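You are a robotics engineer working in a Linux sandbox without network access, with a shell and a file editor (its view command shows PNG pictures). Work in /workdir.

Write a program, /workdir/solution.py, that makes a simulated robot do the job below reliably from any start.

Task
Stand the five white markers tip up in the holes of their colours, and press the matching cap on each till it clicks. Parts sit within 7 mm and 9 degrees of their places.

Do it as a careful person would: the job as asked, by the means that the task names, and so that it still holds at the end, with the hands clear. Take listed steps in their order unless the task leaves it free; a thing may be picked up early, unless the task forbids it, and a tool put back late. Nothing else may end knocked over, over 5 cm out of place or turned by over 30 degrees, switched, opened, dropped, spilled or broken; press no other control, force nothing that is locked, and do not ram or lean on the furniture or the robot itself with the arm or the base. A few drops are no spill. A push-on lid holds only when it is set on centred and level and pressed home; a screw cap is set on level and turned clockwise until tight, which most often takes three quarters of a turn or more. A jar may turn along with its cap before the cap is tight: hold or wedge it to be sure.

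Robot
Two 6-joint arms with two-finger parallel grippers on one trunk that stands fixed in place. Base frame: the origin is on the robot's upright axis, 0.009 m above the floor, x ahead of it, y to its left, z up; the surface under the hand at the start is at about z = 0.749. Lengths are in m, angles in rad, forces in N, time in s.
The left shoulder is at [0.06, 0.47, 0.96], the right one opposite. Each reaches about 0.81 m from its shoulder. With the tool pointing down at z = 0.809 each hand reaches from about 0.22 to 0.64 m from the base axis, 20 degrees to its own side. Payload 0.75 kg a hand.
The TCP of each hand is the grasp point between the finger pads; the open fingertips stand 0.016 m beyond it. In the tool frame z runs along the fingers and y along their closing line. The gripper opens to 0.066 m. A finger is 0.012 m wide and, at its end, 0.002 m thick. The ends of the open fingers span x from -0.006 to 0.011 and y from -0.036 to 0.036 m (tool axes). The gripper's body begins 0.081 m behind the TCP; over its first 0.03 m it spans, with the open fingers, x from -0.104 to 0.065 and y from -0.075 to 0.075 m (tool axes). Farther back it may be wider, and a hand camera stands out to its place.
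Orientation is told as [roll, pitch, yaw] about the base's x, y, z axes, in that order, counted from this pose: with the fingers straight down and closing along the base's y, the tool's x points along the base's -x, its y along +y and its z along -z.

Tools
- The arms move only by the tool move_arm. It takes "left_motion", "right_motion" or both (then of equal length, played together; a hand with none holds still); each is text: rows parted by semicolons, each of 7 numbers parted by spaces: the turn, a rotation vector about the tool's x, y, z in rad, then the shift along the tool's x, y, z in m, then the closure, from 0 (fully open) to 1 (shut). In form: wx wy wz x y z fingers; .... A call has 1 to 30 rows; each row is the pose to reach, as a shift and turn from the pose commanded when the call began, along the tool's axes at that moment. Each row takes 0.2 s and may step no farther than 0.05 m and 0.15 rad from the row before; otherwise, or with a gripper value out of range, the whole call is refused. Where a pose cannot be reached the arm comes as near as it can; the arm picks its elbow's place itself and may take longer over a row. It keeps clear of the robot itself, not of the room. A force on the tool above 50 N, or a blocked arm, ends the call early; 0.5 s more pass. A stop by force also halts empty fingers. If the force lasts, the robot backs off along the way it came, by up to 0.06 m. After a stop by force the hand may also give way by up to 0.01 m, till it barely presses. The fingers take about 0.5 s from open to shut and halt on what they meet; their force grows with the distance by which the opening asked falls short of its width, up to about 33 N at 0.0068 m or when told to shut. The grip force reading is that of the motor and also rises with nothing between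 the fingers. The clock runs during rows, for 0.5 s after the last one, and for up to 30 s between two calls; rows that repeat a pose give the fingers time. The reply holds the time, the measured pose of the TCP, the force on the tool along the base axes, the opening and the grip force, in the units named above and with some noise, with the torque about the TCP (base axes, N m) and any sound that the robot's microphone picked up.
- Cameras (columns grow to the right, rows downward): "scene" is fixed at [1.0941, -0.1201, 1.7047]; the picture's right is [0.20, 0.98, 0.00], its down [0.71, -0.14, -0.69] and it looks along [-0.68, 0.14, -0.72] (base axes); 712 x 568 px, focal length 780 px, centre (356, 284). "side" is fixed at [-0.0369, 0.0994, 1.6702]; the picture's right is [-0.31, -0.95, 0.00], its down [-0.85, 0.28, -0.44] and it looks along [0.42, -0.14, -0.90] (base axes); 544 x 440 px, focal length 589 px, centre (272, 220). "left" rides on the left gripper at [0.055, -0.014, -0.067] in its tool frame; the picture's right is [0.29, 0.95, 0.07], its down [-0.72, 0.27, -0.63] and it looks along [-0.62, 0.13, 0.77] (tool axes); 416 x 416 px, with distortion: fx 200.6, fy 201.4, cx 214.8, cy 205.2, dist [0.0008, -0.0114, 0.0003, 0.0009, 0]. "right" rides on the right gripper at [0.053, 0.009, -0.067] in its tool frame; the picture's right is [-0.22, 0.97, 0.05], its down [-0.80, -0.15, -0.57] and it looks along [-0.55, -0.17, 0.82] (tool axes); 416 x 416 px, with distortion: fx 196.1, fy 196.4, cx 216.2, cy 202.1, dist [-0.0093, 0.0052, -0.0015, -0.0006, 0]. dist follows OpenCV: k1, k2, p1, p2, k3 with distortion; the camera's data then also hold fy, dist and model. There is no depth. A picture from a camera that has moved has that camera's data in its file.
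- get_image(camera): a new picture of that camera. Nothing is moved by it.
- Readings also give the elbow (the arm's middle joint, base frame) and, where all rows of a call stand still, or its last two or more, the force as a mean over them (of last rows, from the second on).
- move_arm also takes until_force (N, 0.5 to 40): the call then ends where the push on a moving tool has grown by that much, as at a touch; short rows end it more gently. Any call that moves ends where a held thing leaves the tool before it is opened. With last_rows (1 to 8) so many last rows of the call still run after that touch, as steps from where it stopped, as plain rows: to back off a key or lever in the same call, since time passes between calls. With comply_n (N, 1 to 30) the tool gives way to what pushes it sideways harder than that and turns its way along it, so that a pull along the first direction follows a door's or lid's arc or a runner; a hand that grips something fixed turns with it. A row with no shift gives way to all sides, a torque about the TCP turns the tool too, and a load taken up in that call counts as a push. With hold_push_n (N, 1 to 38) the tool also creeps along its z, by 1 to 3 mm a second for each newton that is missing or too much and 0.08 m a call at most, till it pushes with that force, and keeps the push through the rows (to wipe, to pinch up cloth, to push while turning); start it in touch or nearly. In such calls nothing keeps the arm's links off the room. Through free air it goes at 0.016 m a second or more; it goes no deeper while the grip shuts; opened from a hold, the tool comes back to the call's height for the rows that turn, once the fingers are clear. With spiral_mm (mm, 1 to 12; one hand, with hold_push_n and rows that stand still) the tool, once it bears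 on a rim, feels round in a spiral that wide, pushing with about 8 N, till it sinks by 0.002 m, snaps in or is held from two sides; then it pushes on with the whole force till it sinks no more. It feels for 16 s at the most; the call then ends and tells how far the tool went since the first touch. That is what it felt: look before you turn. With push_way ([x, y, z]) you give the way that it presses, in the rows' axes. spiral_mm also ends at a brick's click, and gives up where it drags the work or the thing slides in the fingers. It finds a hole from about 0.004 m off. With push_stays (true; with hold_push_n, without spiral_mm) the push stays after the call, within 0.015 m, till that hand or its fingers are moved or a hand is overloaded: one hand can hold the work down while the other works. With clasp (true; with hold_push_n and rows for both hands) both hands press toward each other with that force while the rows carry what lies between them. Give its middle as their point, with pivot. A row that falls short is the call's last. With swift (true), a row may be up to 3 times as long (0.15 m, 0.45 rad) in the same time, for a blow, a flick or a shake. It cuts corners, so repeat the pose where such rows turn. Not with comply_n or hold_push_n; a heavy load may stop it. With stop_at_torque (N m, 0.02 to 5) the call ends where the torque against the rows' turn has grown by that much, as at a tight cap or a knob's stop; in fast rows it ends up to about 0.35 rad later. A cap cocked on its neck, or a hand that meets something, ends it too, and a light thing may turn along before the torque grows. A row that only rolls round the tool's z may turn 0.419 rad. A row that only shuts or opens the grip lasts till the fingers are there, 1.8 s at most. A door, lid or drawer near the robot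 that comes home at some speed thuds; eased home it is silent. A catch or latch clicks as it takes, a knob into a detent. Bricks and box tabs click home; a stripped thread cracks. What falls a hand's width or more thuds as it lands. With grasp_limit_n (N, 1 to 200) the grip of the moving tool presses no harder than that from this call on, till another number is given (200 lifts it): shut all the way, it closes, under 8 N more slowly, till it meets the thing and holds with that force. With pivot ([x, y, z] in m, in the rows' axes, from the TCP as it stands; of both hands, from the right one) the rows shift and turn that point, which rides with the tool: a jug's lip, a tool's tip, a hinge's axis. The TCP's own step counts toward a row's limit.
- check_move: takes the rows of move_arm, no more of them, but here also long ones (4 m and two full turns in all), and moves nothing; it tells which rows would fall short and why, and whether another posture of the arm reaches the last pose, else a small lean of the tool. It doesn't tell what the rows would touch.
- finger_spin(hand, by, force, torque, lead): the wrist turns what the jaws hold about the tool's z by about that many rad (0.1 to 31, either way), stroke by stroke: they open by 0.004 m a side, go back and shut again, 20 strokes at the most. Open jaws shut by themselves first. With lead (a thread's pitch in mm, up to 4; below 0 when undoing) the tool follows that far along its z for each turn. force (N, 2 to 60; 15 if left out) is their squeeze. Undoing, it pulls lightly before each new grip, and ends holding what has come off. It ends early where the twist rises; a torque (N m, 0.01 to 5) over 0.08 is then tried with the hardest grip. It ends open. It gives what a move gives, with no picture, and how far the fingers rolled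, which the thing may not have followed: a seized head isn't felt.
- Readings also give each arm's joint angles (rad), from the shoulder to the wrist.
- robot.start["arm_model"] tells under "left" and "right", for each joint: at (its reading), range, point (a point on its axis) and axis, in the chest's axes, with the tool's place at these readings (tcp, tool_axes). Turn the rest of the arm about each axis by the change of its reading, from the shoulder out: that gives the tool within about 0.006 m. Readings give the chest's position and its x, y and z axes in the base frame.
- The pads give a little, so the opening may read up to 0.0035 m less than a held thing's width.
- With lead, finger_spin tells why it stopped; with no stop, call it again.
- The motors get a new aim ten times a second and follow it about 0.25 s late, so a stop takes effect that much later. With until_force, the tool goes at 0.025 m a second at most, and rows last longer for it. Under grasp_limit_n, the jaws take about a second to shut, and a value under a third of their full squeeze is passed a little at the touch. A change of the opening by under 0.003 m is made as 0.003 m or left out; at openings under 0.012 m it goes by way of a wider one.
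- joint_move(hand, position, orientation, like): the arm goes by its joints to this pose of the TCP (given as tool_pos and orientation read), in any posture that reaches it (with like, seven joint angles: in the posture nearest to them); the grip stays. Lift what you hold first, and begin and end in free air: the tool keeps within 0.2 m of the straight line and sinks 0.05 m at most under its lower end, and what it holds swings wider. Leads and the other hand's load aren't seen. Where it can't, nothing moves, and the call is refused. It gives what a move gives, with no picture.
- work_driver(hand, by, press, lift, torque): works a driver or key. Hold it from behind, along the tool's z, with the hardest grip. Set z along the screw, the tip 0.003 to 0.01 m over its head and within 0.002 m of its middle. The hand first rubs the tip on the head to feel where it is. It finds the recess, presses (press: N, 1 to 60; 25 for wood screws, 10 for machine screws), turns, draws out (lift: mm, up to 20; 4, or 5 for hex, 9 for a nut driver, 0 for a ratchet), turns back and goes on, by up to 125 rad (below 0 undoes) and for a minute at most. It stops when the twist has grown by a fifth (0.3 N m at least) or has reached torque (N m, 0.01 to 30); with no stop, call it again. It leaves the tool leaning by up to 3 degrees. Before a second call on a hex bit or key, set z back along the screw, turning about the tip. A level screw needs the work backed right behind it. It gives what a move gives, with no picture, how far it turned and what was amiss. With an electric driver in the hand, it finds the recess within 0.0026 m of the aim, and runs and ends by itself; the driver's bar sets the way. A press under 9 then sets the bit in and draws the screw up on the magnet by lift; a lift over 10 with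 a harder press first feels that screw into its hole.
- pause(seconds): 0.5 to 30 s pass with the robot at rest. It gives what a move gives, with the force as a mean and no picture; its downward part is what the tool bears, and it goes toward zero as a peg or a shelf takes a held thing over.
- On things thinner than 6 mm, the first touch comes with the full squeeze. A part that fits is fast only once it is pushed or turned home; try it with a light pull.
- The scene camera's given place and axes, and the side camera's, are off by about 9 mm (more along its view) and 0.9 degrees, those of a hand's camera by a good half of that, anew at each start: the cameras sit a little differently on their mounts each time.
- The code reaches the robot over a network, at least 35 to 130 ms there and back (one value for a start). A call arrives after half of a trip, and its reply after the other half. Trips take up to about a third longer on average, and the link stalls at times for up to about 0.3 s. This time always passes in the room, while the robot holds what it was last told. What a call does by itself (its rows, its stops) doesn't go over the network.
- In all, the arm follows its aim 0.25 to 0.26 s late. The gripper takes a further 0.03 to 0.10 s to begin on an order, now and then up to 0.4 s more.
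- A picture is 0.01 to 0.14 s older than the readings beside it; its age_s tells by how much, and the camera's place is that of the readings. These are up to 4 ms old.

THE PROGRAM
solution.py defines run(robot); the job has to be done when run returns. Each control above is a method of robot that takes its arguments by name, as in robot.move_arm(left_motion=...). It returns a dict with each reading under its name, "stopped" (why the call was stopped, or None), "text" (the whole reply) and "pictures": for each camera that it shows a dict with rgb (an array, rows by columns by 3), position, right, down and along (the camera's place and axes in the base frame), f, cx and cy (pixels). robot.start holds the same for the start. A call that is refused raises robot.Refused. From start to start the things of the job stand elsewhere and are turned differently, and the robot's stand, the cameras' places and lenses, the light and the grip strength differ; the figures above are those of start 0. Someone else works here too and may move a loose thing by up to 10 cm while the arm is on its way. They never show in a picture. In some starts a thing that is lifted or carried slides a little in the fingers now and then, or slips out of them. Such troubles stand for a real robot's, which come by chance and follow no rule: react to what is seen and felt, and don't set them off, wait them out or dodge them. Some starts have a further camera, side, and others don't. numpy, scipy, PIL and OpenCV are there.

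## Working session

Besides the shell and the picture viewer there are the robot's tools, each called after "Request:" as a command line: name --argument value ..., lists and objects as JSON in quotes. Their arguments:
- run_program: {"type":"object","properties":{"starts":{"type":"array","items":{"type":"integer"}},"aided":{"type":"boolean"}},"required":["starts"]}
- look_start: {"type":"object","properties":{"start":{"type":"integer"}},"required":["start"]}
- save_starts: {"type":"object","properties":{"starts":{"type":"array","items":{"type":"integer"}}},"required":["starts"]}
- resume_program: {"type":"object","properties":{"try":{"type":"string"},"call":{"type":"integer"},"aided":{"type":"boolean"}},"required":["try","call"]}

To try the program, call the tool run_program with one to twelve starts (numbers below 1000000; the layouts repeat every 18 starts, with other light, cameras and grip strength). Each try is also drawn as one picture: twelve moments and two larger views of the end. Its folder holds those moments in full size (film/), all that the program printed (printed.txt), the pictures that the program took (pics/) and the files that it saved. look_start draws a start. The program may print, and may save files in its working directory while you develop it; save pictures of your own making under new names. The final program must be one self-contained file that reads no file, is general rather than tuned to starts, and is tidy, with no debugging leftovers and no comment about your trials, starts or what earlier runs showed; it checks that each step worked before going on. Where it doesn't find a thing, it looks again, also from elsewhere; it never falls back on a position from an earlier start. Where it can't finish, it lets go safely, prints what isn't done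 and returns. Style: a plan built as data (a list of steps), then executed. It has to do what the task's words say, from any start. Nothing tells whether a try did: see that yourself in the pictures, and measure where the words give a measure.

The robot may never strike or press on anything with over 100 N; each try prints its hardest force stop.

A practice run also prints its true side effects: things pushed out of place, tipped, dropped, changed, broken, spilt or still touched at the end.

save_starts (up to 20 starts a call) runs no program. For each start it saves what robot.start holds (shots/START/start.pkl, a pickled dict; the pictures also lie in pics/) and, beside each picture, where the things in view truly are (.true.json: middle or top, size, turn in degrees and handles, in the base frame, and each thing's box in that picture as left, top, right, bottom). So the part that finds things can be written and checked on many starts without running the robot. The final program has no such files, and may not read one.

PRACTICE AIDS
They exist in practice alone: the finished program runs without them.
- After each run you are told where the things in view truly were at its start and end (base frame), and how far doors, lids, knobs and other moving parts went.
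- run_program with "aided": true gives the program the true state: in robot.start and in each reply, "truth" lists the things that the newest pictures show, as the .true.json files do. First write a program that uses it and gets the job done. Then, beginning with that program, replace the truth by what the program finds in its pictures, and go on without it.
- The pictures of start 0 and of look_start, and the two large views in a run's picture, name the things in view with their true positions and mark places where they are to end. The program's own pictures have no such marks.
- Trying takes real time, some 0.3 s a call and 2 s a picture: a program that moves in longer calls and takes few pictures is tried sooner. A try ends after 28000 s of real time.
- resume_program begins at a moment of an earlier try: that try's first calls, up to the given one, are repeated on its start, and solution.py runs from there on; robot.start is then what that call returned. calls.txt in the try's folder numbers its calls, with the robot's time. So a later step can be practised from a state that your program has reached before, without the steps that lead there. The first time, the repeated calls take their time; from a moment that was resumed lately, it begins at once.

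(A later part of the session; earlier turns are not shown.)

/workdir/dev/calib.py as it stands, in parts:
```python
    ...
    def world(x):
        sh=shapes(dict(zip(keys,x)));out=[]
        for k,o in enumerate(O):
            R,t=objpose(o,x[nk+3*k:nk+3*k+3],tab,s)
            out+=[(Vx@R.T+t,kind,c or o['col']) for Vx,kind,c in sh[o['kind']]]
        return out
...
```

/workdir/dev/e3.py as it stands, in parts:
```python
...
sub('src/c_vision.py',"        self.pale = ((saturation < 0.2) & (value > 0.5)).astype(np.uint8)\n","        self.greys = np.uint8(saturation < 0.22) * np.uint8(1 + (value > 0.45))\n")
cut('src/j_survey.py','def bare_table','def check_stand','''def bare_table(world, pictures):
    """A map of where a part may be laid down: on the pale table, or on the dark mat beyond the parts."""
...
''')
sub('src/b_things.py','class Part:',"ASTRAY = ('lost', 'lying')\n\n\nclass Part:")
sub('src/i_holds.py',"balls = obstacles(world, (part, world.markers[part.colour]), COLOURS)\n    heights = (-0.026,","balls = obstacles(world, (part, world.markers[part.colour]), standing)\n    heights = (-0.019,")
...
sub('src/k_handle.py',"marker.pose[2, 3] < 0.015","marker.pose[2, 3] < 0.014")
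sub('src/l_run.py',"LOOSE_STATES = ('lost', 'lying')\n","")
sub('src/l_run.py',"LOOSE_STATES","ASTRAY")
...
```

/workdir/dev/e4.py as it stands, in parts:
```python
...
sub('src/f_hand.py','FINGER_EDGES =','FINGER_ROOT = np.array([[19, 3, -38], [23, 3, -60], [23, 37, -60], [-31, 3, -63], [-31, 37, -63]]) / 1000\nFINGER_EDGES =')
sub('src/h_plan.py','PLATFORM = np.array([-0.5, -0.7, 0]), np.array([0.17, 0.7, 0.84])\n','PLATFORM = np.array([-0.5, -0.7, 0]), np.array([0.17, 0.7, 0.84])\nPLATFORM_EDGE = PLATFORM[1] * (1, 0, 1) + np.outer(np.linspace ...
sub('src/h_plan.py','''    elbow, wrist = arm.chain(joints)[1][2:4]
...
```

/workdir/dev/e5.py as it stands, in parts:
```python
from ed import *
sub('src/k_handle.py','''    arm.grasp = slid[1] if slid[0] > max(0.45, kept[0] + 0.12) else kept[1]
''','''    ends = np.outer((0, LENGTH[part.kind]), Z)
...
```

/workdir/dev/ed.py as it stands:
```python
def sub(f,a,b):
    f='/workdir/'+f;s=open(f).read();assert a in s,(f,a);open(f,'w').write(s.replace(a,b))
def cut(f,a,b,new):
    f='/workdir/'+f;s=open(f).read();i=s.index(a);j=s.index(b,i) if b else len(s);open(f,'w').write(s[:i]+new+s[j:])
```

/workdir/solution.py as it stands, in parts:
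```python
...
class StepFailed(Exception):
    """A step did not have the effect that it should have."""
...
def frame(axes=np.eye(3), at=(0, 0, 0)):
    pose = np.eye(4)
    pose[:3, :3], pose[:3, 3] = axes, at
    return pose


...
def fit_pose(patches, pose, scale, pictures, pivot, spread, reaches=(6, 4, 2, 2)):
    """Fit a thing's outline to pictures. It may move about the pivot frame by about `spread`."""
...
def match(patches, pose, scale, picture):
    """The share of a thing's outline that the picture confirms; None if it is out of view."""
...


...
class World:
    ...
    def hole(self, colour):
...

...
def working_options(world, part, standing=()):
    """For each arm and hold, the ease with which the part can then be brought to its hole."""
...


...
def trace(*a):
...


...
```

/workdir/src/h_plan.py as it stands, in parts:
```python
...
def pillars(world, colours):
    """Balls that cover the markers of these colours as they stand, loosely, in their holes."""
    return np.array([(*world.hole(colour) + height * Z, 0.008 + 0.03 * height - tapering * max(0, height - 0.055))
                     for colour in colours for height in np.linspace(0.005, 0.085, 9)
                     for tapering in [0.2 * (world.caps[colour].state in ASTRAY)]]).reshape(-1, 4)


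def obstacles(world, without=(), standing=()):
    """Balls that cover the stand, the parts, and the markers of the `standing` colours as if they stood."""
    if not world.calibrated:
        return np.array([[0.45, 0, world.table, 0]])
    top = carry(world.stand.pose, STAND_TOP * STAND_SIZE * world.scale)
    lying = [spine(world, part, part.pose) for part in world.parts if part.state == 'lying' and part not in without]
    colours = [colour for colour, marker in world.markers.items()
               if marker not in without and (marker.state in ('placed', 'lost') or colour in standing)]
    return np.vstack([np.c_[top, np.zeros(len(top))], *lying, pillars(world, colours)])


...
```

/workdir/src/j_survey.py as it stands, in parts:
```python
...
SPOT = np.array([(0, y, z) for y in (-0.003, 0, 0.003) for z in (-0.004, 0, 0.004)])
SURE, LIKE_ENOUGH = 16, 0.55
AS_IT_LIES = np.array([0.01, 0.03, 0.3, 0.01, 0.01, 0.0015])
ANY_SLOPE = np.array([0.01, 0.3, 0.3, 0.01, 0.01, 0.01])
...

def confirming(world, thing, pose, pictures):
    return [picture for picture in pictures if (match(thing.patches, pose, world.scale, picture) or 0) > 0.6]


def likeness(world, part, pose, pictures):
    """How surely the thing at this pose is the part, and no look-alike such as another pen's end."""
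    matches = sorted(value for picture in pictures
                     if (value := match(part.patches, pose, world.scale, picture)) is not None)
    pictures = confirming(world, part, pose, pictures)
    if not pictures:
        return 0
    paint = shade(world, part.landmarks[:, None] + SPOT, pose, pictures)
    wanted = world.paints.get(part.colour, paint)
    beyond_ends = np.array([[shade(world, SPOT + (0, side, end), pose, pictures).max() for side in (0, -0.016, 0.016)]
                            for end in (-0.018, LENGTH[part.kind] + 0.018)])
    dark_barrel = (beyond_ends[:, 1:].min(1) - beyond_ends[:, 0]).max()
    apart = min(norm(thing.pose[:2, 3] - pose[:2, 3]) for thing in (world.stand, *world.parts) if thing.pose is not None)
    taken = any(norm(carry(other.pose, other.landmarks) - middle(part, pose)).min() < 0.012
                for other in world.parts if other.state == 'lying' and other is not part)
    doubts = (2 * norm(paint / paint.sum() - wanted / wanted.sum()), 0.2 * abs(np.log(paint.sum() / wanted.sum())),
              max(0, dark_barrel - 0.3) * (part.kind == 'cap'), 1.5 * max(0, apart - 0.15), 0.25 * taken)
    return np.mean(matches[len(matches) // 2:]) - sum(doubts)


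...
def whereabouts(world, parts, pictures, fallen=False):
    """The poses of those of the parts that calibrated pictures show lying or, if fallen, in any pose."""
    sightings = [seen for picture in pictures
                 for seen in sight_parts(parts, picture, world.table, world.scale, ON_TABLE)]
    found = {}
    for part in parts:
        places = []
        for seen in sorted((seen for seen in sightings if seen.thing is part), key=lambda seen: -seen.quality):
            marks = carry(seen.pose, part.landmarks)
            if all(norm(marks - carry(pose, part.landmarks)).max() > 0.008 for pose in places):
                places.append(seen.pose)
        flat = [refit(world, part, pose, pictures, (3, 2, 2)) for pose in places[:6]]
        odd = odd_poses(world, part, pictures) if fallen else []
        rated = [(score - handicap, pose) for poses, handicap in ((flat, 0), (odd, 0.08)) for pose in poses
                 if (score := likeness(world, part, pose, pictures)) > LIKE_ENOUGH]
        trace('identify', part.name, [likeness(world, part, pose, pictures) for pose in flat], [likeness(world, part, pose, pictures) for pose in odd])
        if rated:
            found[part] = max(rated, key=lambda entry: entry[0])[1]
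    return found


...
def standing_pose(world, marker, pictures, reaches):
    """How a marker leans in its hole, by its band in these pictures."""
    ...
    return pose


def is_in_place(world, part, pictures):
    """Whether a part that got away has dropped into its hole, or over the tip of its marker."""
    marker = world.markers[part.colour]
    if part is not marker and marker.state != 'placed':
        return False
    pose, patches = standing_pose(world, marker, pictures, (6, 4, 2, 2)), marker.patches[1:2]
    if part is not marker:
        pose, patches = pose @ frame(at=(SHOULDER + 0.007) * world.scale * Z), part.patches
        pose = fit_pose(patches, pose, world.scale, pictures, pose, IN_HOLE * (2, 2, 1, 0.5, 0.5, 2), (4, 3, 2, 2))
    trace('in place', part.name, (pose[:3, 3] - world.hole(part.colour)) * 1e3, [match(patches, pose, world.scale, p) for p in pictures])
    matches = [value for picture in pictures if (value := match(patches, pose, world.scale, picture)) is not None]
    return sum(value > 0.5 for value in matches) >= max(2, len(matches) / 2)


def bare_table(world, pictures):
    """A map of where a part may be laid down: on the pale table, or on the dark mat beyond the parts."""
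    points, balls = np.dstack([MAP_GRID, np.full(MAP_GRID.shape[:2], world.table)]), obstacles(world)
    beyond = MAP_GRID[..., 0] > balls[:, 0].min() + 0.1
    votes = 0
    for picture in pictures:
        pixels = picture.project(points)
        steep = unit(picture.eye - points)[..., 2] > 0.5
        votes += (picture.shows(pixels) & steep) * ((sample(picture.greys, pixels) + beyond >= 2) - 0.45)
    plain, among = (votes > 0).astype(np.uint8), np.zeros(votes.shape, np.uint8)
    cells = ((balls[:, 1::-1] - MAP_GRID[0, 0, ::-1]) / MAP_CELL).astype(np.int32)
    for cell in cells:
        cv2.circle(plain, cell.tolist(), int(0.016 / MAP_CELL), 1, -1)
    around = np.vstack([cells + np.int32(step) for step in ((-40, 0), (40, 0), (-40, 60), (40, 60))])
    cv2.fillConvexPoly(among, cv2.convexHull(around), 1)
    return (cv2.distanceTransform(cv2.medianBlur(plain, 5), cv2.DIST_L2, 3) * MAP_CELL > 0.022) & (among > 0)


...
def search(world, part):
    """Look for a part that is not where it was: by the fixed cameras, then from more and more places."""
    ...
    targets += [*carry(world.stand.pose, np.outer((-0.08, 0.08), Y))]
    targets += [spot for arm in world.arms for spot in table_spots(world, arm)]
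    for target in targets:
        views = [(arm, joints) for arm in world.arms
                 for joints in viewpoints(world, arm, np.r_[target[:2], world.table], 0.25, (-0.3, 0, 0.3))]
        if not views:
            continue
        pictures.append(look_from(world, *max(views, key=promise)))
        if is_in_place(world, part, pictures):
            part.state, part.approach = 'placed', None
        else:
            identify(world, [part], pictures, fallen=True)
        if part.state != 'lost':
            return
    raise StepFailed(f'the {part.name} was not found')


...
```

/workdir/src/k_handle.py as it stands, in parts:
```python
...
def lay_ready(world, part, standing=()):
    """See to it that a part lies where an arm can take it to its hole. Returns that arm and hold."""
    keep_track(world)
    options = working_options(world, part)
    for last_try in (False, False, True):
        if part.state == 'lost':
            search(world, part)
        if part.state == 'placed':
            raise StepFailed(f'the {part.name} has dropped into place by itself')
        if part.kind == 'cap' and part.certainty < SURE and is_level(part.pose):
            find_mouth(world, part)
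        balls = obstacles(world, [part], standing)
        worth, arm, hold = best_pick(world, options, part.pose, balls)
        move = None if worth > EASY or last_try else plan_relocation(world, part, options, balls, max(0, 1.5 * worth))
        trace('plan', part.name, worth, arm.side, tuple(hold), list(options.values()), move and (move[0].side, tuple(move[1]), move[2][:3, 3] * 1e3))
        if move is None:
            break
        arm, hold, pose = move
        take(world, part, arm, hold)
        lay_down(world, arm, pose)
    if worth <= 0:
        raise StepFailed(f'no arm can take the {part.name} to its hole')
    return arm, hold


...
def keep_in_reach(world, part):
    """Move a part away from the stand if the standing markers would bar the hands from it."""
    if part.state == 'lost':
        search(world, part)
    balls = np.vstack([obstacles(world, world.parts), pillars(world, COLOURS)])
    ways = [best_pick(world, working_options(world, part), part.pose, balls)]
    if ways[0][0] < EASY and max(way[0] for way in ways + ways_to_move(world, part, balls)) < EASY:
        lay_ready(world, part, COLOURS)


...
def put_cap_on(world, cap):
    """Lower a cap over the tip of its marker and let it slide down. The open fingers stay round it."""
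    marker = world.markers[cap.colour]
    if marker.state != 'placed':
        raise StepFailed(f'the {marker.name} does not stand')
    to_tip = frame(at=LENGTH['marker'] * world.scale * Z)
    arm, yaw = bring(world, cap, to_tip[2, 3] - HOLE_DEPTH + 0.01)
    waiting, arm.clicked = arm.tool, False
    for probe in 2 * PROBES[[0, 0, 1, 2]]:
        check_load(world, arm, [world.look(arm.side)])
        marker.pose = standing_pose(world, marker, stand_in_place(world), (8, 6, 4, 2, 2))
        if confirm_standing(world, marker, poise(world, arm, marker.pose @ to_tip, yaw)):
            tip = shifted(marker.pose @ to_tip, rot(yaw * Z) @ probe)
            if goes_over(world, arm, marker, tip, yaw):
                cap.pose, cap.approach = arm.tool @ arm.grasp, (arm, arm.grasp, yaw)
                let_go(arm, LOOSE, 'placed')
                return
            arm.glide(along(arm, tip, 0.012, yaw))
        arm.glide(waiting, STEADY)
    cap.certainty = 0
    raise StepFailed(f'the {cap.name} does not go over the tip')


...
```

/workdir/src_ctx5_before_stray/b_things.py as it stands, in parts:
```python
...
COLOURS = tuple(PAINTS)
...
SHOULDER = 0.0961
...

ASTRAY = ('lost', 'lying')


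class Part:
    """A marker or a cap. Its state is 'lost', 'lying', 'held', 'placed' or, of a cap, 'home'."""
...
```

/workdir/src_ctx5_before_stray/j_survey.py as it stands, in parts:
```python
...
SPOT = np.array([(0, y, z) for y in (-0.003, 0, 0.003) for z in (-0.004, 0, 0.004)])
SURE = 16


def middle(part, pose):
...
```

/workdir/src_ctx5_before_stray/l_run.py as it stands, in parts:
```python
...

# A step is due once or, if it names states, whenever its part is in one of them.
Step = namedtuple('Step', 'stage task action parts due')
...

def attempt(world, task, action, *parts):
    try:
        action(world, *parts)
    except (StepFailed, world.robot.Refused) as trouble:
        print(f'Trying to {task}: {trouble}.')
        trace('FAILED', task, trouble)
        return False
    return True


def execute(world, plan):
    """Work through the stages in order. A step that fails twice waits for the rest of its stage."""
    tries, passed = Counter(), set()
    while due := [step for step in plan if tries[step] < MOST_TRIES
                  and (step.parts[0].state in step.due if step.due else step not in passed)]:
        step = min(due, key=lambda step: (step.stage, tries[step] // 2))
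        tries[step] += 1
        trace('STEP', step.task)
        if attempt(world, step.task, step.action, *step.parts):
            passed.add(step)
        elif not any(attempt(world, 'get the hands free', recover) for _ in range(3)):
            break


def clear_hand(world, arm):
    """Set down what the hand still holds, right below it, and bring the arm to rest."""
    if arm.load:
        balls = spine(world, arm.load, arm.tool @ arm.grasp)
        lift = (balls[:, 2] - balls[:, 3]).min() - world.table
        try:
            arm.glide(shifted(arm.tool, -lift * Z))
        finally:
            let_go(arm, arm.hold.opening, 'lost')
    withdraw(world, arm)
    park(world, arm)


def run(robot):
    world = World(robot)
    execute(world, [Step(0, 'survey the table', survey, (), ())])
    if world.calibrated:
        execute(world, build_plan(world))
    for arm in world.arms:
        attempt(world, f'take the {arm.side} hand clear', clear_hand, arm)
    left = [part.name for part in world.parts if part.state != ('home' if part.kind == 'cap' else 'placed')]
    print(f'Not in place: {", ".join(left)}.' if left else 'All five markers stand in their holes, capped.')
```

```bash
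cd /workdir/dev && python - <<'E'
from ed import *
sub('src/j_survey.py',"SURE, LIKE_ENOUGH = 16, 0.55\n","SURE = 16\nLIKE_ENOUGH = {'marker': 0.5, 'cap': 0.55}\n")
sub('src/j_survey.py',"> LIKE_ENOUGH]","> LIKE_ENOUGH[part.kind]]")
cut('src/j_survey.py',"def is_in_place(","def bare_table(",'''def identify_in_place(world, part, pictures):
    """Note it if a lost part has dropped into its hole, or over the tip of its marker."""
    marker = world.markers[part.colour]
    if part is not marker and marker.state != 'placed':
        return
    pose = standing = standing_pose(world, marker, pictures, (6, 4, 2, 2))
    patches = marker.patches[1:2]
    if part is not marker:
        pose, patches = standing @ frame(at=(SHOULDER + 0.007) * world.scale * Z), part.patches
        pose = fit_pose(patches, pose, world.scale, pictures, pose, ON_TIP, (4, 3, 2, 2))
    trace('in place', part.name, (pose[:3, 3] - world.hole(part.colour)) * 1e3, matches(world, patches, pose, pictures))
    if len(values := matches(world, patches, pose, pictures)) > 1 and np.median(values) > 0.5:
        marker.pose, part.state, part.approach = standing, 'placed', None


''')
sub('src/j_survey.py',"SPACE = ","ON_TIP = np.array([0.06, 0.06, 0.3, 0.0005, 0.0005, 0.001])\nSPACE = ")
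sub('src/j_survey.py',"def confirming(",'''def matches(world, patches, pose, pictures):
    return sorted(value for picture in pictures if (value := match(patches, pose, world.scale, picture)) is not None)


def confirming(''')
sub('src/j_survey.py',"""    matches = sorted(value for picture in pictures
                     if (value := match(part.patches, pose, world.scale, picture)) is not None)
""","""    values = matches(world, part.patches, pose, pictures)
""")
sub('src/j_survey.py',"np.mean(matches[len(matches) // 2:])","np.mean(values[len(values) // 2:])")
sub('src/j_survey.py',"""        if is_in_place(world, part, pictures):
            part.state, part.approach = 'placed', None
        else:
""","""        identify_in_place(world, part, pictures)
        if part.state == 'lost':
""")
sub('src/k_handle.py',"""        if part.state == 'lost':
            search(world, part)
        if part.state == 'placed':
            raise StepFailed(f'the {part.name} has dropped into place by itself')
""","""        if part.state != 'lying':
            raise StepFailed(f'the {part.name} is no longer where it was')
""")
sub('src/k_handle.py',"""    if part.state == 'lost':
        search(world, part)
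    balls = np.vstack""","""    balls = np.vstack""")
sub('src/k_handle.py',"""    if marker.state != 'placed':
        raise StepFailed(f'the {marker.name} does not stand')
""","")
cut('src/l_run.py',"# A step is due","def attempt(",'''# A step is due whenever the parts that it needs are in the states that it names.
Step = namedtuple('Step', 'stage task action parts needs tries once', defaults=((), (), 6, False))


def build_plan(world):
    """The job as a list of steps; the holes that are hardest to get at between other markers come first."""
    def find(stage, part):
        return Step(stage, f'find the {part.name}', search, (part,), ((part, 'lost'),), tries=3)

    colours = sorted(COLOURS, key=lambda colour: max(working_options(world, world.markers[colour], COLOURS).values()))
    markers, caps = ([parts[colour] for colour in colours] for parts in (world.markers, world.caps))
    plan = [find(1, part)._replace(tries=1) for part in world.parts]
    for part in markers[1:] + caps:
        plan += [Step(1, f'keep the {part.name} within reach', keep_in_reach, (part,), ((part, 'lying'),), once=True)]
    for marker in markers:
        plan += [find(2, marker),
                 Step(2, f'stand the {marker.name} in its hole', stand_marker, (marker,), ((marker, 'lying'),))]
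    for marker, cap in zip(markers, caps):
        plan += [find(3, cap),
                 Step(3, f'put the {cap.name} on', put_cap_on, (cap,), ((cap, 'lying'), (marker, 'placed'))),
                 Step(3, f'press the {cap.name} till it clicks', press_cap, (cap,), ((cap, 'placed'),))]
    return plan


''')
cut('src/l_run.py',"def execute(","def clear_hand(",'''def execute(world, plan):
    """Work through the stages in order. A step that fails twice waits for the rest of its stage."""
    failures, finished = Counter(), set()
    while due := [step for step in plan if step not in finished and failures[step] < step.tries
                  and all(part.state == state for part, state in step.needs)]:
        step = min(due, key=lambda step: (step.stage, failures[step] // 2))
        trace('STEP', step.task)
        if attempt(world, step.task, step.action, *step.parts):
            if step.once:
                finished.add(step)
            continue
        failures[step] += 1
        if not any(attempt(world, 'get the hands free', recover) for _ in range(3)):
            break


''')
sub('src/l_run.py',"survey, (), ())","survey, once=True)")
sub('src/b_things.py',"ASTRAY = ('lost', 'lying')\n\n\n","")
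sub('src/h_plan.py',"state in ASTRAY","state == 'lying'")
E
python build.py rec m1 m3; python t_sim.py "[2]"; python -m pyflakes ../solution.py 2>&1 | head
```

```text
2 2 524 gm> rm> pm> rc> gc> bc>  13s
python3.13: No module named pyflakes
```

Request:
run_program --starts '[224,225,226,227,228,229]'

```text
start 224: the program crashed; ended at 0 s after 0 calls; force stops 0; side effects: none; picture: runs/023_start224/film.png
truly, at the start (base frame, m): marker stand middle [0.451, -0.152, 0.784], turned -92.0 degrees; red brush marker middle [0.44, -0.013, 0.768], turned 84.0 degrees; orange brush marker middle [0.404, 0.106, 0.768], turned -64.0 degrees; green brush marker middle [0.4, -0.353, 0.768], turned -105.0 degrees; blue brush marker middle [0.346, -0.109, 0.768], turned 162.0 degrees; purple brush marker middle [0.396, -0.298, 0.768], turned 93.0 degrees; red marker cap middle [0.304, 0.061, 0.768], turned -155.0 degrees; orange marker cap middle [0.315, -0.264, 0.768], turned 145.0 degrees; green marker cap middle [0.308, -0.2, 0.768], turned 18.0 degrees; blue marker cap middle [0.383, -0.217, 0.768], turned -97.0 degrees; purple marker cap middle [0.398, -0.141, 0.768], turned -91.0 degrees; flower print scrap middle [0.617, 0.077, 0.763], turned -158.0 degrees; sky blue brush end cap middle [0.563, 0.264, 0.768], turned -7.0 degrees; light yellow fine end cap middle [0.674, 0.062, 0.77], turned -148.0 degrees; trial print card middle [0.666, 0.123, 0.763], turned -22.0 degrees; slate grey brush end cap middle [0.613, 0.255, 0.768], turned 0.0 degrees
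truly, at the end (base frame, m): marker stand middle [0.451, -0.152, 0.784], turned -92.0 degrees; red brush marker middle [0.44, -0.013, 0.768], turned 84.0 degrees; orange brush marker middle [0.404, 0.106, 0.768], turned -64.0 degrees; green brush marker middle [0.4, -0.353, 0.768], turned -105.0 degrees; blue brush marker middle [0.346, -0.109, 0.768], turned 162.0 degrees; purple brush marker middle [0.396, -0.298, 0.768], turned 93.0 degrees; red marker cap middle [0.304, 0.061, 0.768], turned -155.0 degrees; orange marker cap middle [0.315, -0.264, 0.768], turned 145.0 degrees; green marker cap middle [0.308, -0.2, 0.768], turned 18.0 degrees; blue marker cap middle [0.383, -0.217, 0.768], turned -97.0 degrees; purple marker cap middle [0.398, -0.141, 0.768], turned -91.0 degrees; flower print scrap middle [0.617, 0.077, 0.763], turned -158.0 degrees; sky blue brush end cap middle [0.563, 0.264, 0.768], turned -7.0 degrees; light yellow fine end cap middle [0.674, 0.062, 0.77], turned -148.0 degrees; trial print card middle [0.666, 0.123, 0.763], turned -22.0 degrees; slate grey brush end cap middle [0.613, 0.255, 0.768], turned 0.0 degrees
Traceback (most recent call last):
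  File "solution.py", line 1942, in run
    _run(_LOG['r'])
    ~~~~^^^^^^^^^^^
  File "solution.py", line 1886, in run
    execute(world, [Step(0, 'survey the table', survey, once=True)])
    ~~~~~~~^^^^^^^^^^^^^^^^^^^^^^^^^^^^^^^^^^^^^^^^^^^^^^^^^^^^^^^^^
  File "solution.py", line 1861, in execute
    trace('STEP', step.task)
    ~~~~~^^^^^^^^^^^^^^^^^^^
  File "solution.py", line 1919, in trace
    print(getattr(_LOG.get('r'), 'n', ''), *[f'{v:.3f}' if isinstance(v, float) else ([round(float(x), 2) if isinstance(x, float) else x for x in v] if isinstance(v, list) else v) for v in a], file=_LOG['f'], flush=True)
    ~~~~~^^^^^^^^^^^^^^^^^^^^^^^^^^^^^^^^^^^^^^^^^^^^^^^^^^^^^^^^^^^^^^^^^^^^^^^^^^^^^^^^^^^^^^^^^^^^^^^^^^^^^^^^^^^^^^^^^^^^^^^^^^^^^^^^^^^^^^^^^^^^^^^^^^^^^^^^^^^^^^^^^^^^^^^^^^^^^^^^^^^^^^^^^^^^^^^^^^^^^^^^^^^^^^^^^^^
TypeError: <lambda>() got an unexpected keyword argument 'file'

start 225: the program crashed; ended at 0 s after 0 calls; force stops 0; side effects: none; picture: runs/023_start225/film.png
truly, at the start (base frame, m): marker stand middle [0.47, 0.188, 0.788], turned -82.0 degrees; red brush marker middle [0.41, -0.025, 0.772], turned 82.0 degrees; orange brush marker middle [0.406, 0.014, 0.772], turned -92.0 degrees; green brush marker middle [0.397, 0.354, 0.772], turned -79.0 degrees; blue brush marker middle [0.395, 0.411, 0.772], turned -76.0 degrees; purple brush marker middle [0.339, 0.197, 0.772], turned -31.0 degrees; red marker cap middle [0.371, -0.091, 0.772], turned 63.0 degrees; orange marker cap middle [0.283, 0.331, 0.772], turned 33.0 degrees; green marker cap middle [0.351, 0.084, 0.772], turned -103.0 degrees; blue marker cap middle [0.399, 0.222, 0.772], turned -105.0 degrees; purple marker cap middle [0.412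, 0.08, 0.772], turned 111.0 degrees; white thumb nut middle [0.422, -0.265, 0.794], turned -123.0 degrees; runner cover middle [0.421, -0.267, 0.781], turned -123.0 degrees; refill middle [0.423, -0.263, 0.776], turned -123.0 degrees; purple runner middle [0.421, -0.267, 0.783], turned -123.0 degrees; clear tape runner middle [0.714, -0.035, 0.777], turned -85.0 degrees
truly, at the end (base frame, m): marker stand middle [0.47, 0.188, 0.788], turned -82.0 degrees; red brush marker middle [0.41, -0.025, 0.772], turned 82.0 degrees; orange brush marker middle [0.406, 0.014, 0.772], turned -92.0 degrees; green brush marker middle [0.397, 0.354, 0.772], turned -79.0 degrees; blue brush marker middle [0.395, 0.411, 0.772], turned -76.0 degrees; purple brush marker middle [0.339, 0.197, 0.772], turned -31.0 degrees; red marker cap middle [0.371, -0.091, 0.772], turned 63.0 degrees; orange marker cap middle [0.283, 0.331, 0.772], turned 33.0 degrees; green marker cap middle [0.351, 0.084, 0.772], turned -103.0 degrees; blue marker cap middle [0.399, 0.222, 0.772], turned -105.0 degrees; purple marker cap middle [0.412, 0.08, 0.772], turned 111.0 degrees; white thumb nut middle [0.422, -0.265, 0.794], turned -123.0 degrees; runner cover middle [0.421, -0.267, 0.781], turned -123.0 degrees; refill middle [0.423, -0.263, 0.776], turned -123.0 degrees; purple runner middle [0.421, -0.267, 0.783], turned -123.0 degrees; clear tape runner middle [0.714, -0.035, 0.777], turned -85.0 degrees
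Traceback (most recent call last):
  File "solution.py", line 1942, in run
    _run(_LOG['r'])
    ~~~~^^^^^^^^^^^
  File "solution.py", line 1886, in run
    execute(world, [Step(0, 'survey the table', survey, once=True)])
    ~~~~~~~^^^^^^^^^^^^^^^^^^^^^^^^^^^^^^^^^^^^^^^^^^^^^^^^^^^^^^^^^
  File "solution.py", line 1861, in execute
    trace('STEP', step.task)
    ~~~~~^^^^^^^^^^^^^^^^^^^
  File "solution.py", line 1919, in trace
    print(getattr(_LOG.get('r'), 'n', ''), *[f'{v:.3f}' if isinstance(v, float) else ([round(float(x), 2) if isinstance(x, float) else x for x in v] if isinstance(v, list) else v) for v in a], file=_LOG['f'], flush=True)
    ~~~~~^^^^^^^^^^^^^^^^^^^^^^^^^^^^^^^^^^^^^^^^^^^^^^^^^^^^^^^^^^^^^^^^^^^^^^^^^^^^^^^^^^^^^^^^^^^^^^^^^^^^^^^^^^^^^^^^^^^^^^^^^^^^^^^^^^^^^^^^^^^^^^^^^^^^^^^^^^^^^^^^^^^^^^^^^^^^^^^^^^^^^^^^^^^^^^^^^^^^^^^^^^^^^^^^^^^
TypeError: <lambda>() got an unexpected keyword argument 'file'

start 226: the program crashed; ended at 0 s after 0 calls; force stops 0; side effects: none; picture: runs/023_start226/film.png
truly, at the start (base frame, m): marker stand middle [0.336, 0.198, 0.771], turned -82.0 degrees; red brush marker middle [0.258, 0.382, 0.755], turned 96.0 degrees; orange brush marker middle [0.3, 0.335, 0.755], turned -94.0 degrees; green brush marker middle [0.334, 0.007, 0.755], turned -76.0 degrees; blue brush marker middle [0.342, 0.056, 0.755], turned 104.0 degrees; purple brush marker middle [0.235, 0.218, 0.755], turned -170.0 degrees; red marker cap middle [0.21, 0.039, 0.755], turned 140.0 degrees; orange marker cap middle [0.285, 0.109, 0.755], turned -97.0 degrees; green marker cap middle [0.279, 0.496, 0.755], turned -169.0 degrees; blue marker cap middle [0.325, -0.056, 0.755], turned 2.0 degrees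; purple marker cap middle [0.244, -0.082, 0.755], turned 118.0 degrees; flower print scrap middle [0.472, 0.451, 0.75], turned -147.0 degrees; clear tape runner middle [0.596, -0.011, 0.76], turned -84.0 degrees; light yellow fine end cap middle [0.53, 0.447, 0.758], turned -138.0 degrees; white thumb nut middle [0.259, -0.319, 0.778], turned -69.0 degrees; light yellow marker middle [0.579, 0.392, 0.758], turned 42.0 degrees
truly, at the end (base frame, m): marker stand middle [0.336, 0.198, 0.771], turned -82.0 degrees; red brush marker middle [0.258, 0.382, 0.755], turned 96.0 degrees; orange brush marker middle [0.3, 0.335, 0.755], turned -94.0 degrees; green brush marker middle [0.334, 0.007, 0.755], turned -76.0 degrees; blue brush marker middle [0.342, 0.056, 0.755], turned 104.0 degrees; purple brush marker middle [0.235, 0.218, 0.755], turned -170.0 degrees; red marker cap middle [0.21, 0.039, 0.755], turned 140.0 degrees; orange marker cap middle [0.285, 0.109, 0.755], turned -97.0 degrees; green marker cap middle [0.279, 0.496, 0.755], turned -169.0 degrees; blue marker cap middle [0.325, -0.056, 0.755], turned 2.0 degrees; purple marker cap middle [0.244, -0.082, 0.755], turned 118.0 degrees; flower print scrap middle [0.472, 0.451, 0.75], turned -147.0 degrees; clear tape runner middle [0.596, -0.011, 0.76], turned -84.0 degrees; light yellow fine end cap middle [0.53, 0.447, 0.758], turned -138.0 degrees; white thumb nut middle [0.259, -0.319, 0.778], turned -69.0 degrees; light yellow marker middle [0.579, 0.392, 0.758], turned 42.0 degrees
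Traceback (most recent call last):
  File "solution.py", line 1942, in run
    _run(_LOG['r'])
    ~~~~^^^^^^^^^^^
  File "solution.py", line 1886, in run
    execute(world, [Step(0, 'survey the table', survey, once=True)])
    ~~~~~~~^^^^^^^^^^^^^^^^^^^^^^^^^^^^^^^^^^^^^^^^^^^^^^^^^^^^^^^^^
  File "solution.py", line 1861, in execute
    trace('STEP', step.task)
    ~~~~~^^^^^^^^^^^^^^^^^^^
  File "solution.py", line 1919, in trace
    print(getattr(_LOG.get('r'), 'n', ''), *[f'{v:.3f}' if isinstance(v, float) else ([round(float(x), 2) if isinstance(x, float) else x for x in v] if isinstance(v, list) else v) for v in a], file=_LOG['f'], flush=True)
    ~~~~~^^^^^^^^^^^^^^^^^^^^^^^^^^^^^^^^^^^^^^^^^^^^^^^^^^^^^^^^^^^^^^^^^^^^^^^^^^^^^^^^^^^^^^^^^^^^^^^^^^^^^^^^^^^^^^^^^^^^^^^^^^^^^^^^^^^^^^^^^^^^^^^^^^^^^^^^^^^^^^^^^^^^^^^^^^^^^^^^^^^^^^^^^^^^^^^^^^^^^^^^^^^^^^^^^^^
TypeError: <lambda>() got an unexpected keyword argument 'file'

start 227: the program crashed; ended at 0 s after 0 calls; force stops 0; side effects: none; picture: runs/023_start227/film.png
truly, at the start (base frame, m): marker stand middle [0.508, 0.046, 0.786], turned -100.0 degrees; red brush marker middle [0.447, -0.083, 0.77], turned -95.0 degrees; orange brush marker middle [0.449, -0.142, 0.77], turned -84.0 degrees; green brush marker middle [0.369, 0.005, 0.77], turned 160.0 degrees; blue brush marker middle [0.404, 0.113, 0.77], turned 104.0 degrees; purple brush marker middle [0.489, 0.248, 0.77], turned 82.0 degrees; red marker cap middle [0.371, 0.207, 0.77], turned 81.0 degrees; orange marker cap middle [0.442, 0.054, 0.77], turned 85.0 degrees; green marker cap middle [0.352, -0.11, 0.77], turned 50.0 degrees; blue marker cap middle [0.484, 0.198, 0.77], turned -155.0 degrees; purple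 marker cap middle [0.542, -0.121, 0.772], turned 174.0 degrees; white thumb nut middle [0.325, -0.364, 0.793], turned -59.0 degrees; runner cover middle [0.326, -0.366, 0.78], turned -59.0 degrees; refill middle [0.324, -0.361, 0.775], turned -59.0 degrees; purple runner middle [0.326, -0.366, 0.781], turned -59.0 degrees; cassette middle [0.472, -0.39, 0.772], turned -74.0 degrees
truly, at the end (base frame, m): marker stand middle [0.508, 0.046, 0.786], turned -100.0 degrees; red brush marker middle [0.447, -0.083, 0.77], turned -95.0 degrees; orange brush marker middle [0.449, -0.142, 0.77], turned -84.0 degrees; green brush marker middle [0.369, 0.005, 0.77], turned 160.0 degrees; blue brush marker middle [0.404, 0.113, 0.77], turned 104.0 degrees; purple brush marker middle [0.489, 0.248, 0.77], turned 82.0 degrees; red marker cap middle [0.371, 0.207, 0.77], turned 81.0 degrees; orange marker cap middle [0.442, 0.054, 0.77], turned 85.0 degrees; green marker cap middle [0.352, -0.11, 0.77], turned 50.0 degrees; blue marker cap middle [0.484, 0.198, 0.77], turned -155.0 degrees; purple marker cap middle [0.542, -0.121, 0.772], turned 174.0 degrees; white thumb nut middle [0.325, -0.364, 0.793], turned -59.0 degrees; runner cover middle [0.326, -0.366, 0.78], turned -59.0 degrees; refill middle [0.324, -0.361, 0.775], turned -59.0 degrees; purple runner middle [0.326, -0.366, 0.781], turned -59.0 degrees; cassette middle [0.472, -0.39, 0.772], turned -74.0 degrees
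Traceback (most recent call last):
  File "solution.py", line 1942, in run
    _run(_LOG['r'])
    ~~~~^^^^^^^^^^^
  File "solution.py", line 1886, in run
    execute(world, [Step(0, 'survey the table', survey, once=True)])
    ~~~~~~~^^^^^^^^^^^^^^^^^^^^^^^^^^^^^^^^^^^^^^^^^^^^^^^^^^^^^^^^^
  File "solution.py", line 1861, in execute
    trace('STEP', step.task)
    ~~~~~^^^^^^^^^^^^^^^^^^^
  File "solution.py", line 1919, in trace
    print(getattr(_LOG.get('r'), 'n', ''), *[f'{v:.3f}' if isinstance(v, float) else ([round(float(x), 2) if isinstance(x, float) else x for x in v] if isinstance(v, list) else v) for v in a], file=_LOG['f'], flush=True)
    ~~~~~^^^^^^^^^^^^^^^^^^^^^^^^^^^^^^^^^^^^^^^^^^^^^^^^^^^^^^^^^^^^^^^^^^^^^^^^^^^^^^^^^^^^^^^^^^^^^^^^^^^^^^^^^^^^^^^^^^^^^^^^^^^^^^^^^^^^^^^^^^^^^^^^^^^^^^^^^^^^^^^^^^^^^^^^^^^^^^^^^^^^^^^^^^^^^^^^^^^^^^^^^^^^^^^^^^^
TypeError: <lambda>() got an unexpected keyword argument 'file'

start 228: the program crashed; ended at 0 s after 0 calls; force stops 0; side effects: none; picture: runs/023_start228/film.png
truly, at the start (base frame, m): marker stand middle [0.459, 0.078, 0.784], turned -102.0 degrees; red brush marker middle [0.368, 0.249, 0.768], turned 91.0 degrees; orange brush marker middle [0.396, -0.185, 0.768], turned -90.0 degrees; green brush marker middle [0.409, -0.075, 0.768], turned 80.0 degrees; blue brush marker middle [0.434, 0.209, 0.768], turned -91.0 degrees; purple brush marker middle [0.329, 0.156, 0.768], turned 174.0 degrees; red marker cap middle [0.304, -0.149, 0.768], turned -84.0 degrees; orange marker cap middle [0.289, 0.163, 0.768], turned 128.0 degrees; green marker cap middle [0.365, 0.003, 0.768], turned 153.0 degrees; blue marker cap middle [0.385, 0.105, 0.768], turned 135.0 degrees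; purple marker cap middle [0.342, 0.305, 0.768], turned -98.0 degrees; white thumb nut middle [0.333, -0.404, 0.792], turned -51.0 degrees; flower print scrap middle [0.617, 0.313, 0.763], turned -154.0 degrees; runner cover middle [0.335, -0.405, 0.778], turned -51.0 degrees; refill middle [0.332, -0.401, 0.773], turned -51.0 degrees; purple runner middle [0.335, -0.405, 0.78], turned -51.0 degrees
truly, at the end (base frame, m): marker stand middle [0.459, 0.078, 0.784], turned -102.0 degrees; red brush marker middle [0.368, 0.249, 0.768], turned 91.0 degrees; orange brush marker middle [0.396, -0.185, 0.768], turned -90.0 degrees; green brush marker middle [0.409, -0.075, 0.768], turned 80.0 degrees; blue brush marker middle [0.434, 0.209, 0.768], turned -91.0 degrees; purple brush marker middle [0.329, 0.156, 0.768], turned 174.0 degrees; red marker cap middle [0.304, -0.149, 0.768], turned -84.0 degrees; orange marker cap middle [0.289, 0.163, 0.768], turned 128.0 degrees; green marker cap middle [0.365, 0.003, 0.768], turned 153.0 degrees; blue marker cap middle [0.385, 0.105, 0.768], turned 135.0 degrees; purple marker cap middle [0.342, 0.305, 0.768], turned -98.0 degrees; white thumb nut middle [0.333, -0.404, 0.792], turned -51.0 degrees; flower print scrap middle [0.617, 0.313, 0.763], turned -154.0 degrees; runner cover middle [0.335, -0.405, 0.778], turned -51.0 degrees; refill middle [0.332, -0.401, 0.773], turned -51.0 degrees; purple runner middle [0.335, -0.405, 0.78], turned -51.0 degrees
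Traceback (most recent call last):
  File "solution.py", line 1942, in run
    _run(_LOG['r'])
    ~~~~^^^^^^^^^^^
  File "solution.py", line 1886, in run
    execute(world, [Step(0, 'survey the table', survey, once=True)])
    ~~~~~~~^^^^^^^^^^^^^^^^^^^^^^^^^^^^^^^^^^^^^^^^^^^^^^^^^^^^^^^^^
  File "solution.py", line 1861, in execute
    trace('STEP', step.task)
    ~~~~~^^^^^^^^^^^^^^^^^^^
  File "solution.py", line 1919, in trace
    print(getattr(_LOG.get('r'), 'n', ''), *[f'{v:.3f}' if isinstance(v, float) else ([round(float(x), 2) if isinstance(x, float) else x for x in v] if isinstance(v, list) else v) for v in a], file=_LOG['f'], flush=True)
    ~~~~~^^^^^^^^^^^^^^^^^^^^^^^^^^^^^^^^^^^^^^^^^^^^^^^^^^^^^^^^^^^^^^^^^^^^^^^^^^^^^^^^^^^^^^^^^^^^^^^^^^^^^^^^^^^^^^^^^^^^^^^^^^^^^^^^^^^^^^^^^^^^^^^^^^^^^^^^^^^^^^^^^^^^^^^^^^^^^^^^^^^^^^^^^^^^^^^^^^^^^^^^^^^^^^^^^^^
TypeError: <lambda>() got an unexpected keyword argument 'file'

start 229: the program crashed; ended at 0 s after 0 calls; force stops 0; side effects: none; picture: runs/023_start229/film.png
truly, at the start (base frame, m): marker stand middle [0.367, -0.252, 0.787], turned -177.0 degrees; red brush marker middle [0.366, 0.153, 0.772], turned 75.0 degrees; orange brush marker middle [0.285, -0.011, 0.772], turned -172.0 degrees; green brush marker middle [0.37, 0.231, 0.772], turned -93.0 degrees; blue brush marker middle [0.38, -0.19, 0.772], turned -90.0 degrees; purple brush marker middle [0.372, -0.106, 0.772], turned 96.0 degrees; red marker cap middle [0.342, 0.271, 0.772], turned -43.0 degrees; orange marker cap middle [0.426, 0.087, 0.772], turned -14.0 degrees; green marker cap middle [0.335, -0.032, 0.772], turned -76.0 degrees; blue marker cap middle [0.384, 0.017, 0.772], turned -112.0 degrees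; purple marker cap middle [0.365, 0.057, 0.772], turned 29.0 degrees; white thumb nut middle [0.289, -0.442, 0.797], turned -96.0 degrees; runner cover middle [0.288, -0.444, 0.783], turned -96.0 degrees; refill middle [0.289, -0.439, 0.777], turned -96.0 degrees; purple runner middle [0.288, -0.444, 0.784], turned -96.0 degrees
truly, at the end (base frame, m): marker stand middle [0.367, -0.252, 0.787], turned -177.0 degrees; red brush marker middle [0.366, 0.153, 0.772], turned 75.0 degrees; orange brush marker middle [0.285, -0.011, 0.772], turned -172.0 degrees; green brush marker middle [0.37, 0.231, 0.772], turned -93.0 degrees; blue brush marker middle [0.38, -0.19, 0.772], turned -90.0 degrees; purple brush marker middle [0.372, -0.106, 0.772], turned 96.0 degrees; red marker cap middle [0.342, 0.271, 0.772], turned -43.0 degrees; orange marker cap middle [0.426, 0.087, 0.772], turned -14.0 degrees; green marker cap middle [0.335, -0.032, 0.772], turned -76.0 degrees; blue marker cap middle [0.384, 0.017, 0.772], turned -112.0 degrees; purple marker cap middle [0.365, 0.057, 0.772], turned 29.0 degrees; white thumb nut middle [0.289, -0.442, 0.797], turned -96.0 degrees; runner cover middle [0.288, -0.444, 0.783], turned -96.0 degrees; refill middle [0.289, -0.439, 0.777], turned -96.0 degrees; purple runner middle [0.288, -0.444, 0.784], turned -96.0 degrees
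Traceback (most recent call last):
  File "solution.py", line 1942, in run
    _run(_LOG['r'])
    ~~~~^^^^^^^^^^^
  File "solution.py", line 1886, in run
    execute(world, [Step(0, 'survey the table', survey, once=True)])
    ~~~~~~~^^^^^^^^^^^^^^^^^^^^^^^^^^^^^^^^^^^^^^^^^^^^^^^^^^^^^^^^^
  File "solution.py", line 1861, in execute
    trace('STEP', step.task)
    ~~~~~^^^^^^^^^^^^^^^^^^^
  File "solution.py", line 1919, in trace
    print(getattr(_LOG.get('r'), 'n', ''), *[f'{v:.3f}' if isinstance(v, float) else ([round(float(x), 2) if isinstance(x, float) else x for x in v] if isinstance(v, list) else v) for v in a], file=_LOG['f'], flush=True)
    ~~~~~^^^^^^^^^^^^^^^^^^^^^^^^^^^^^^^^^^^^^^^^^^^^^^^^^^^^^^^^^^^^^^^^^^^^^^^^^^^^^^^^^^^^^^^^^^^^^^^^^^^^^^^^^^^^^^^^^^^^^^^^^^^^^^^^^^^^^^^^^^^^^^^^^^^^^^^^^^^^^^^^^^^^^^^^^^^^^^^^^^^^^^^^^^^^^^^^^^^^^^^^^^^^^^^^^^^
TypeError: <lambda>() got an unexpected keyword argument 'file'
```

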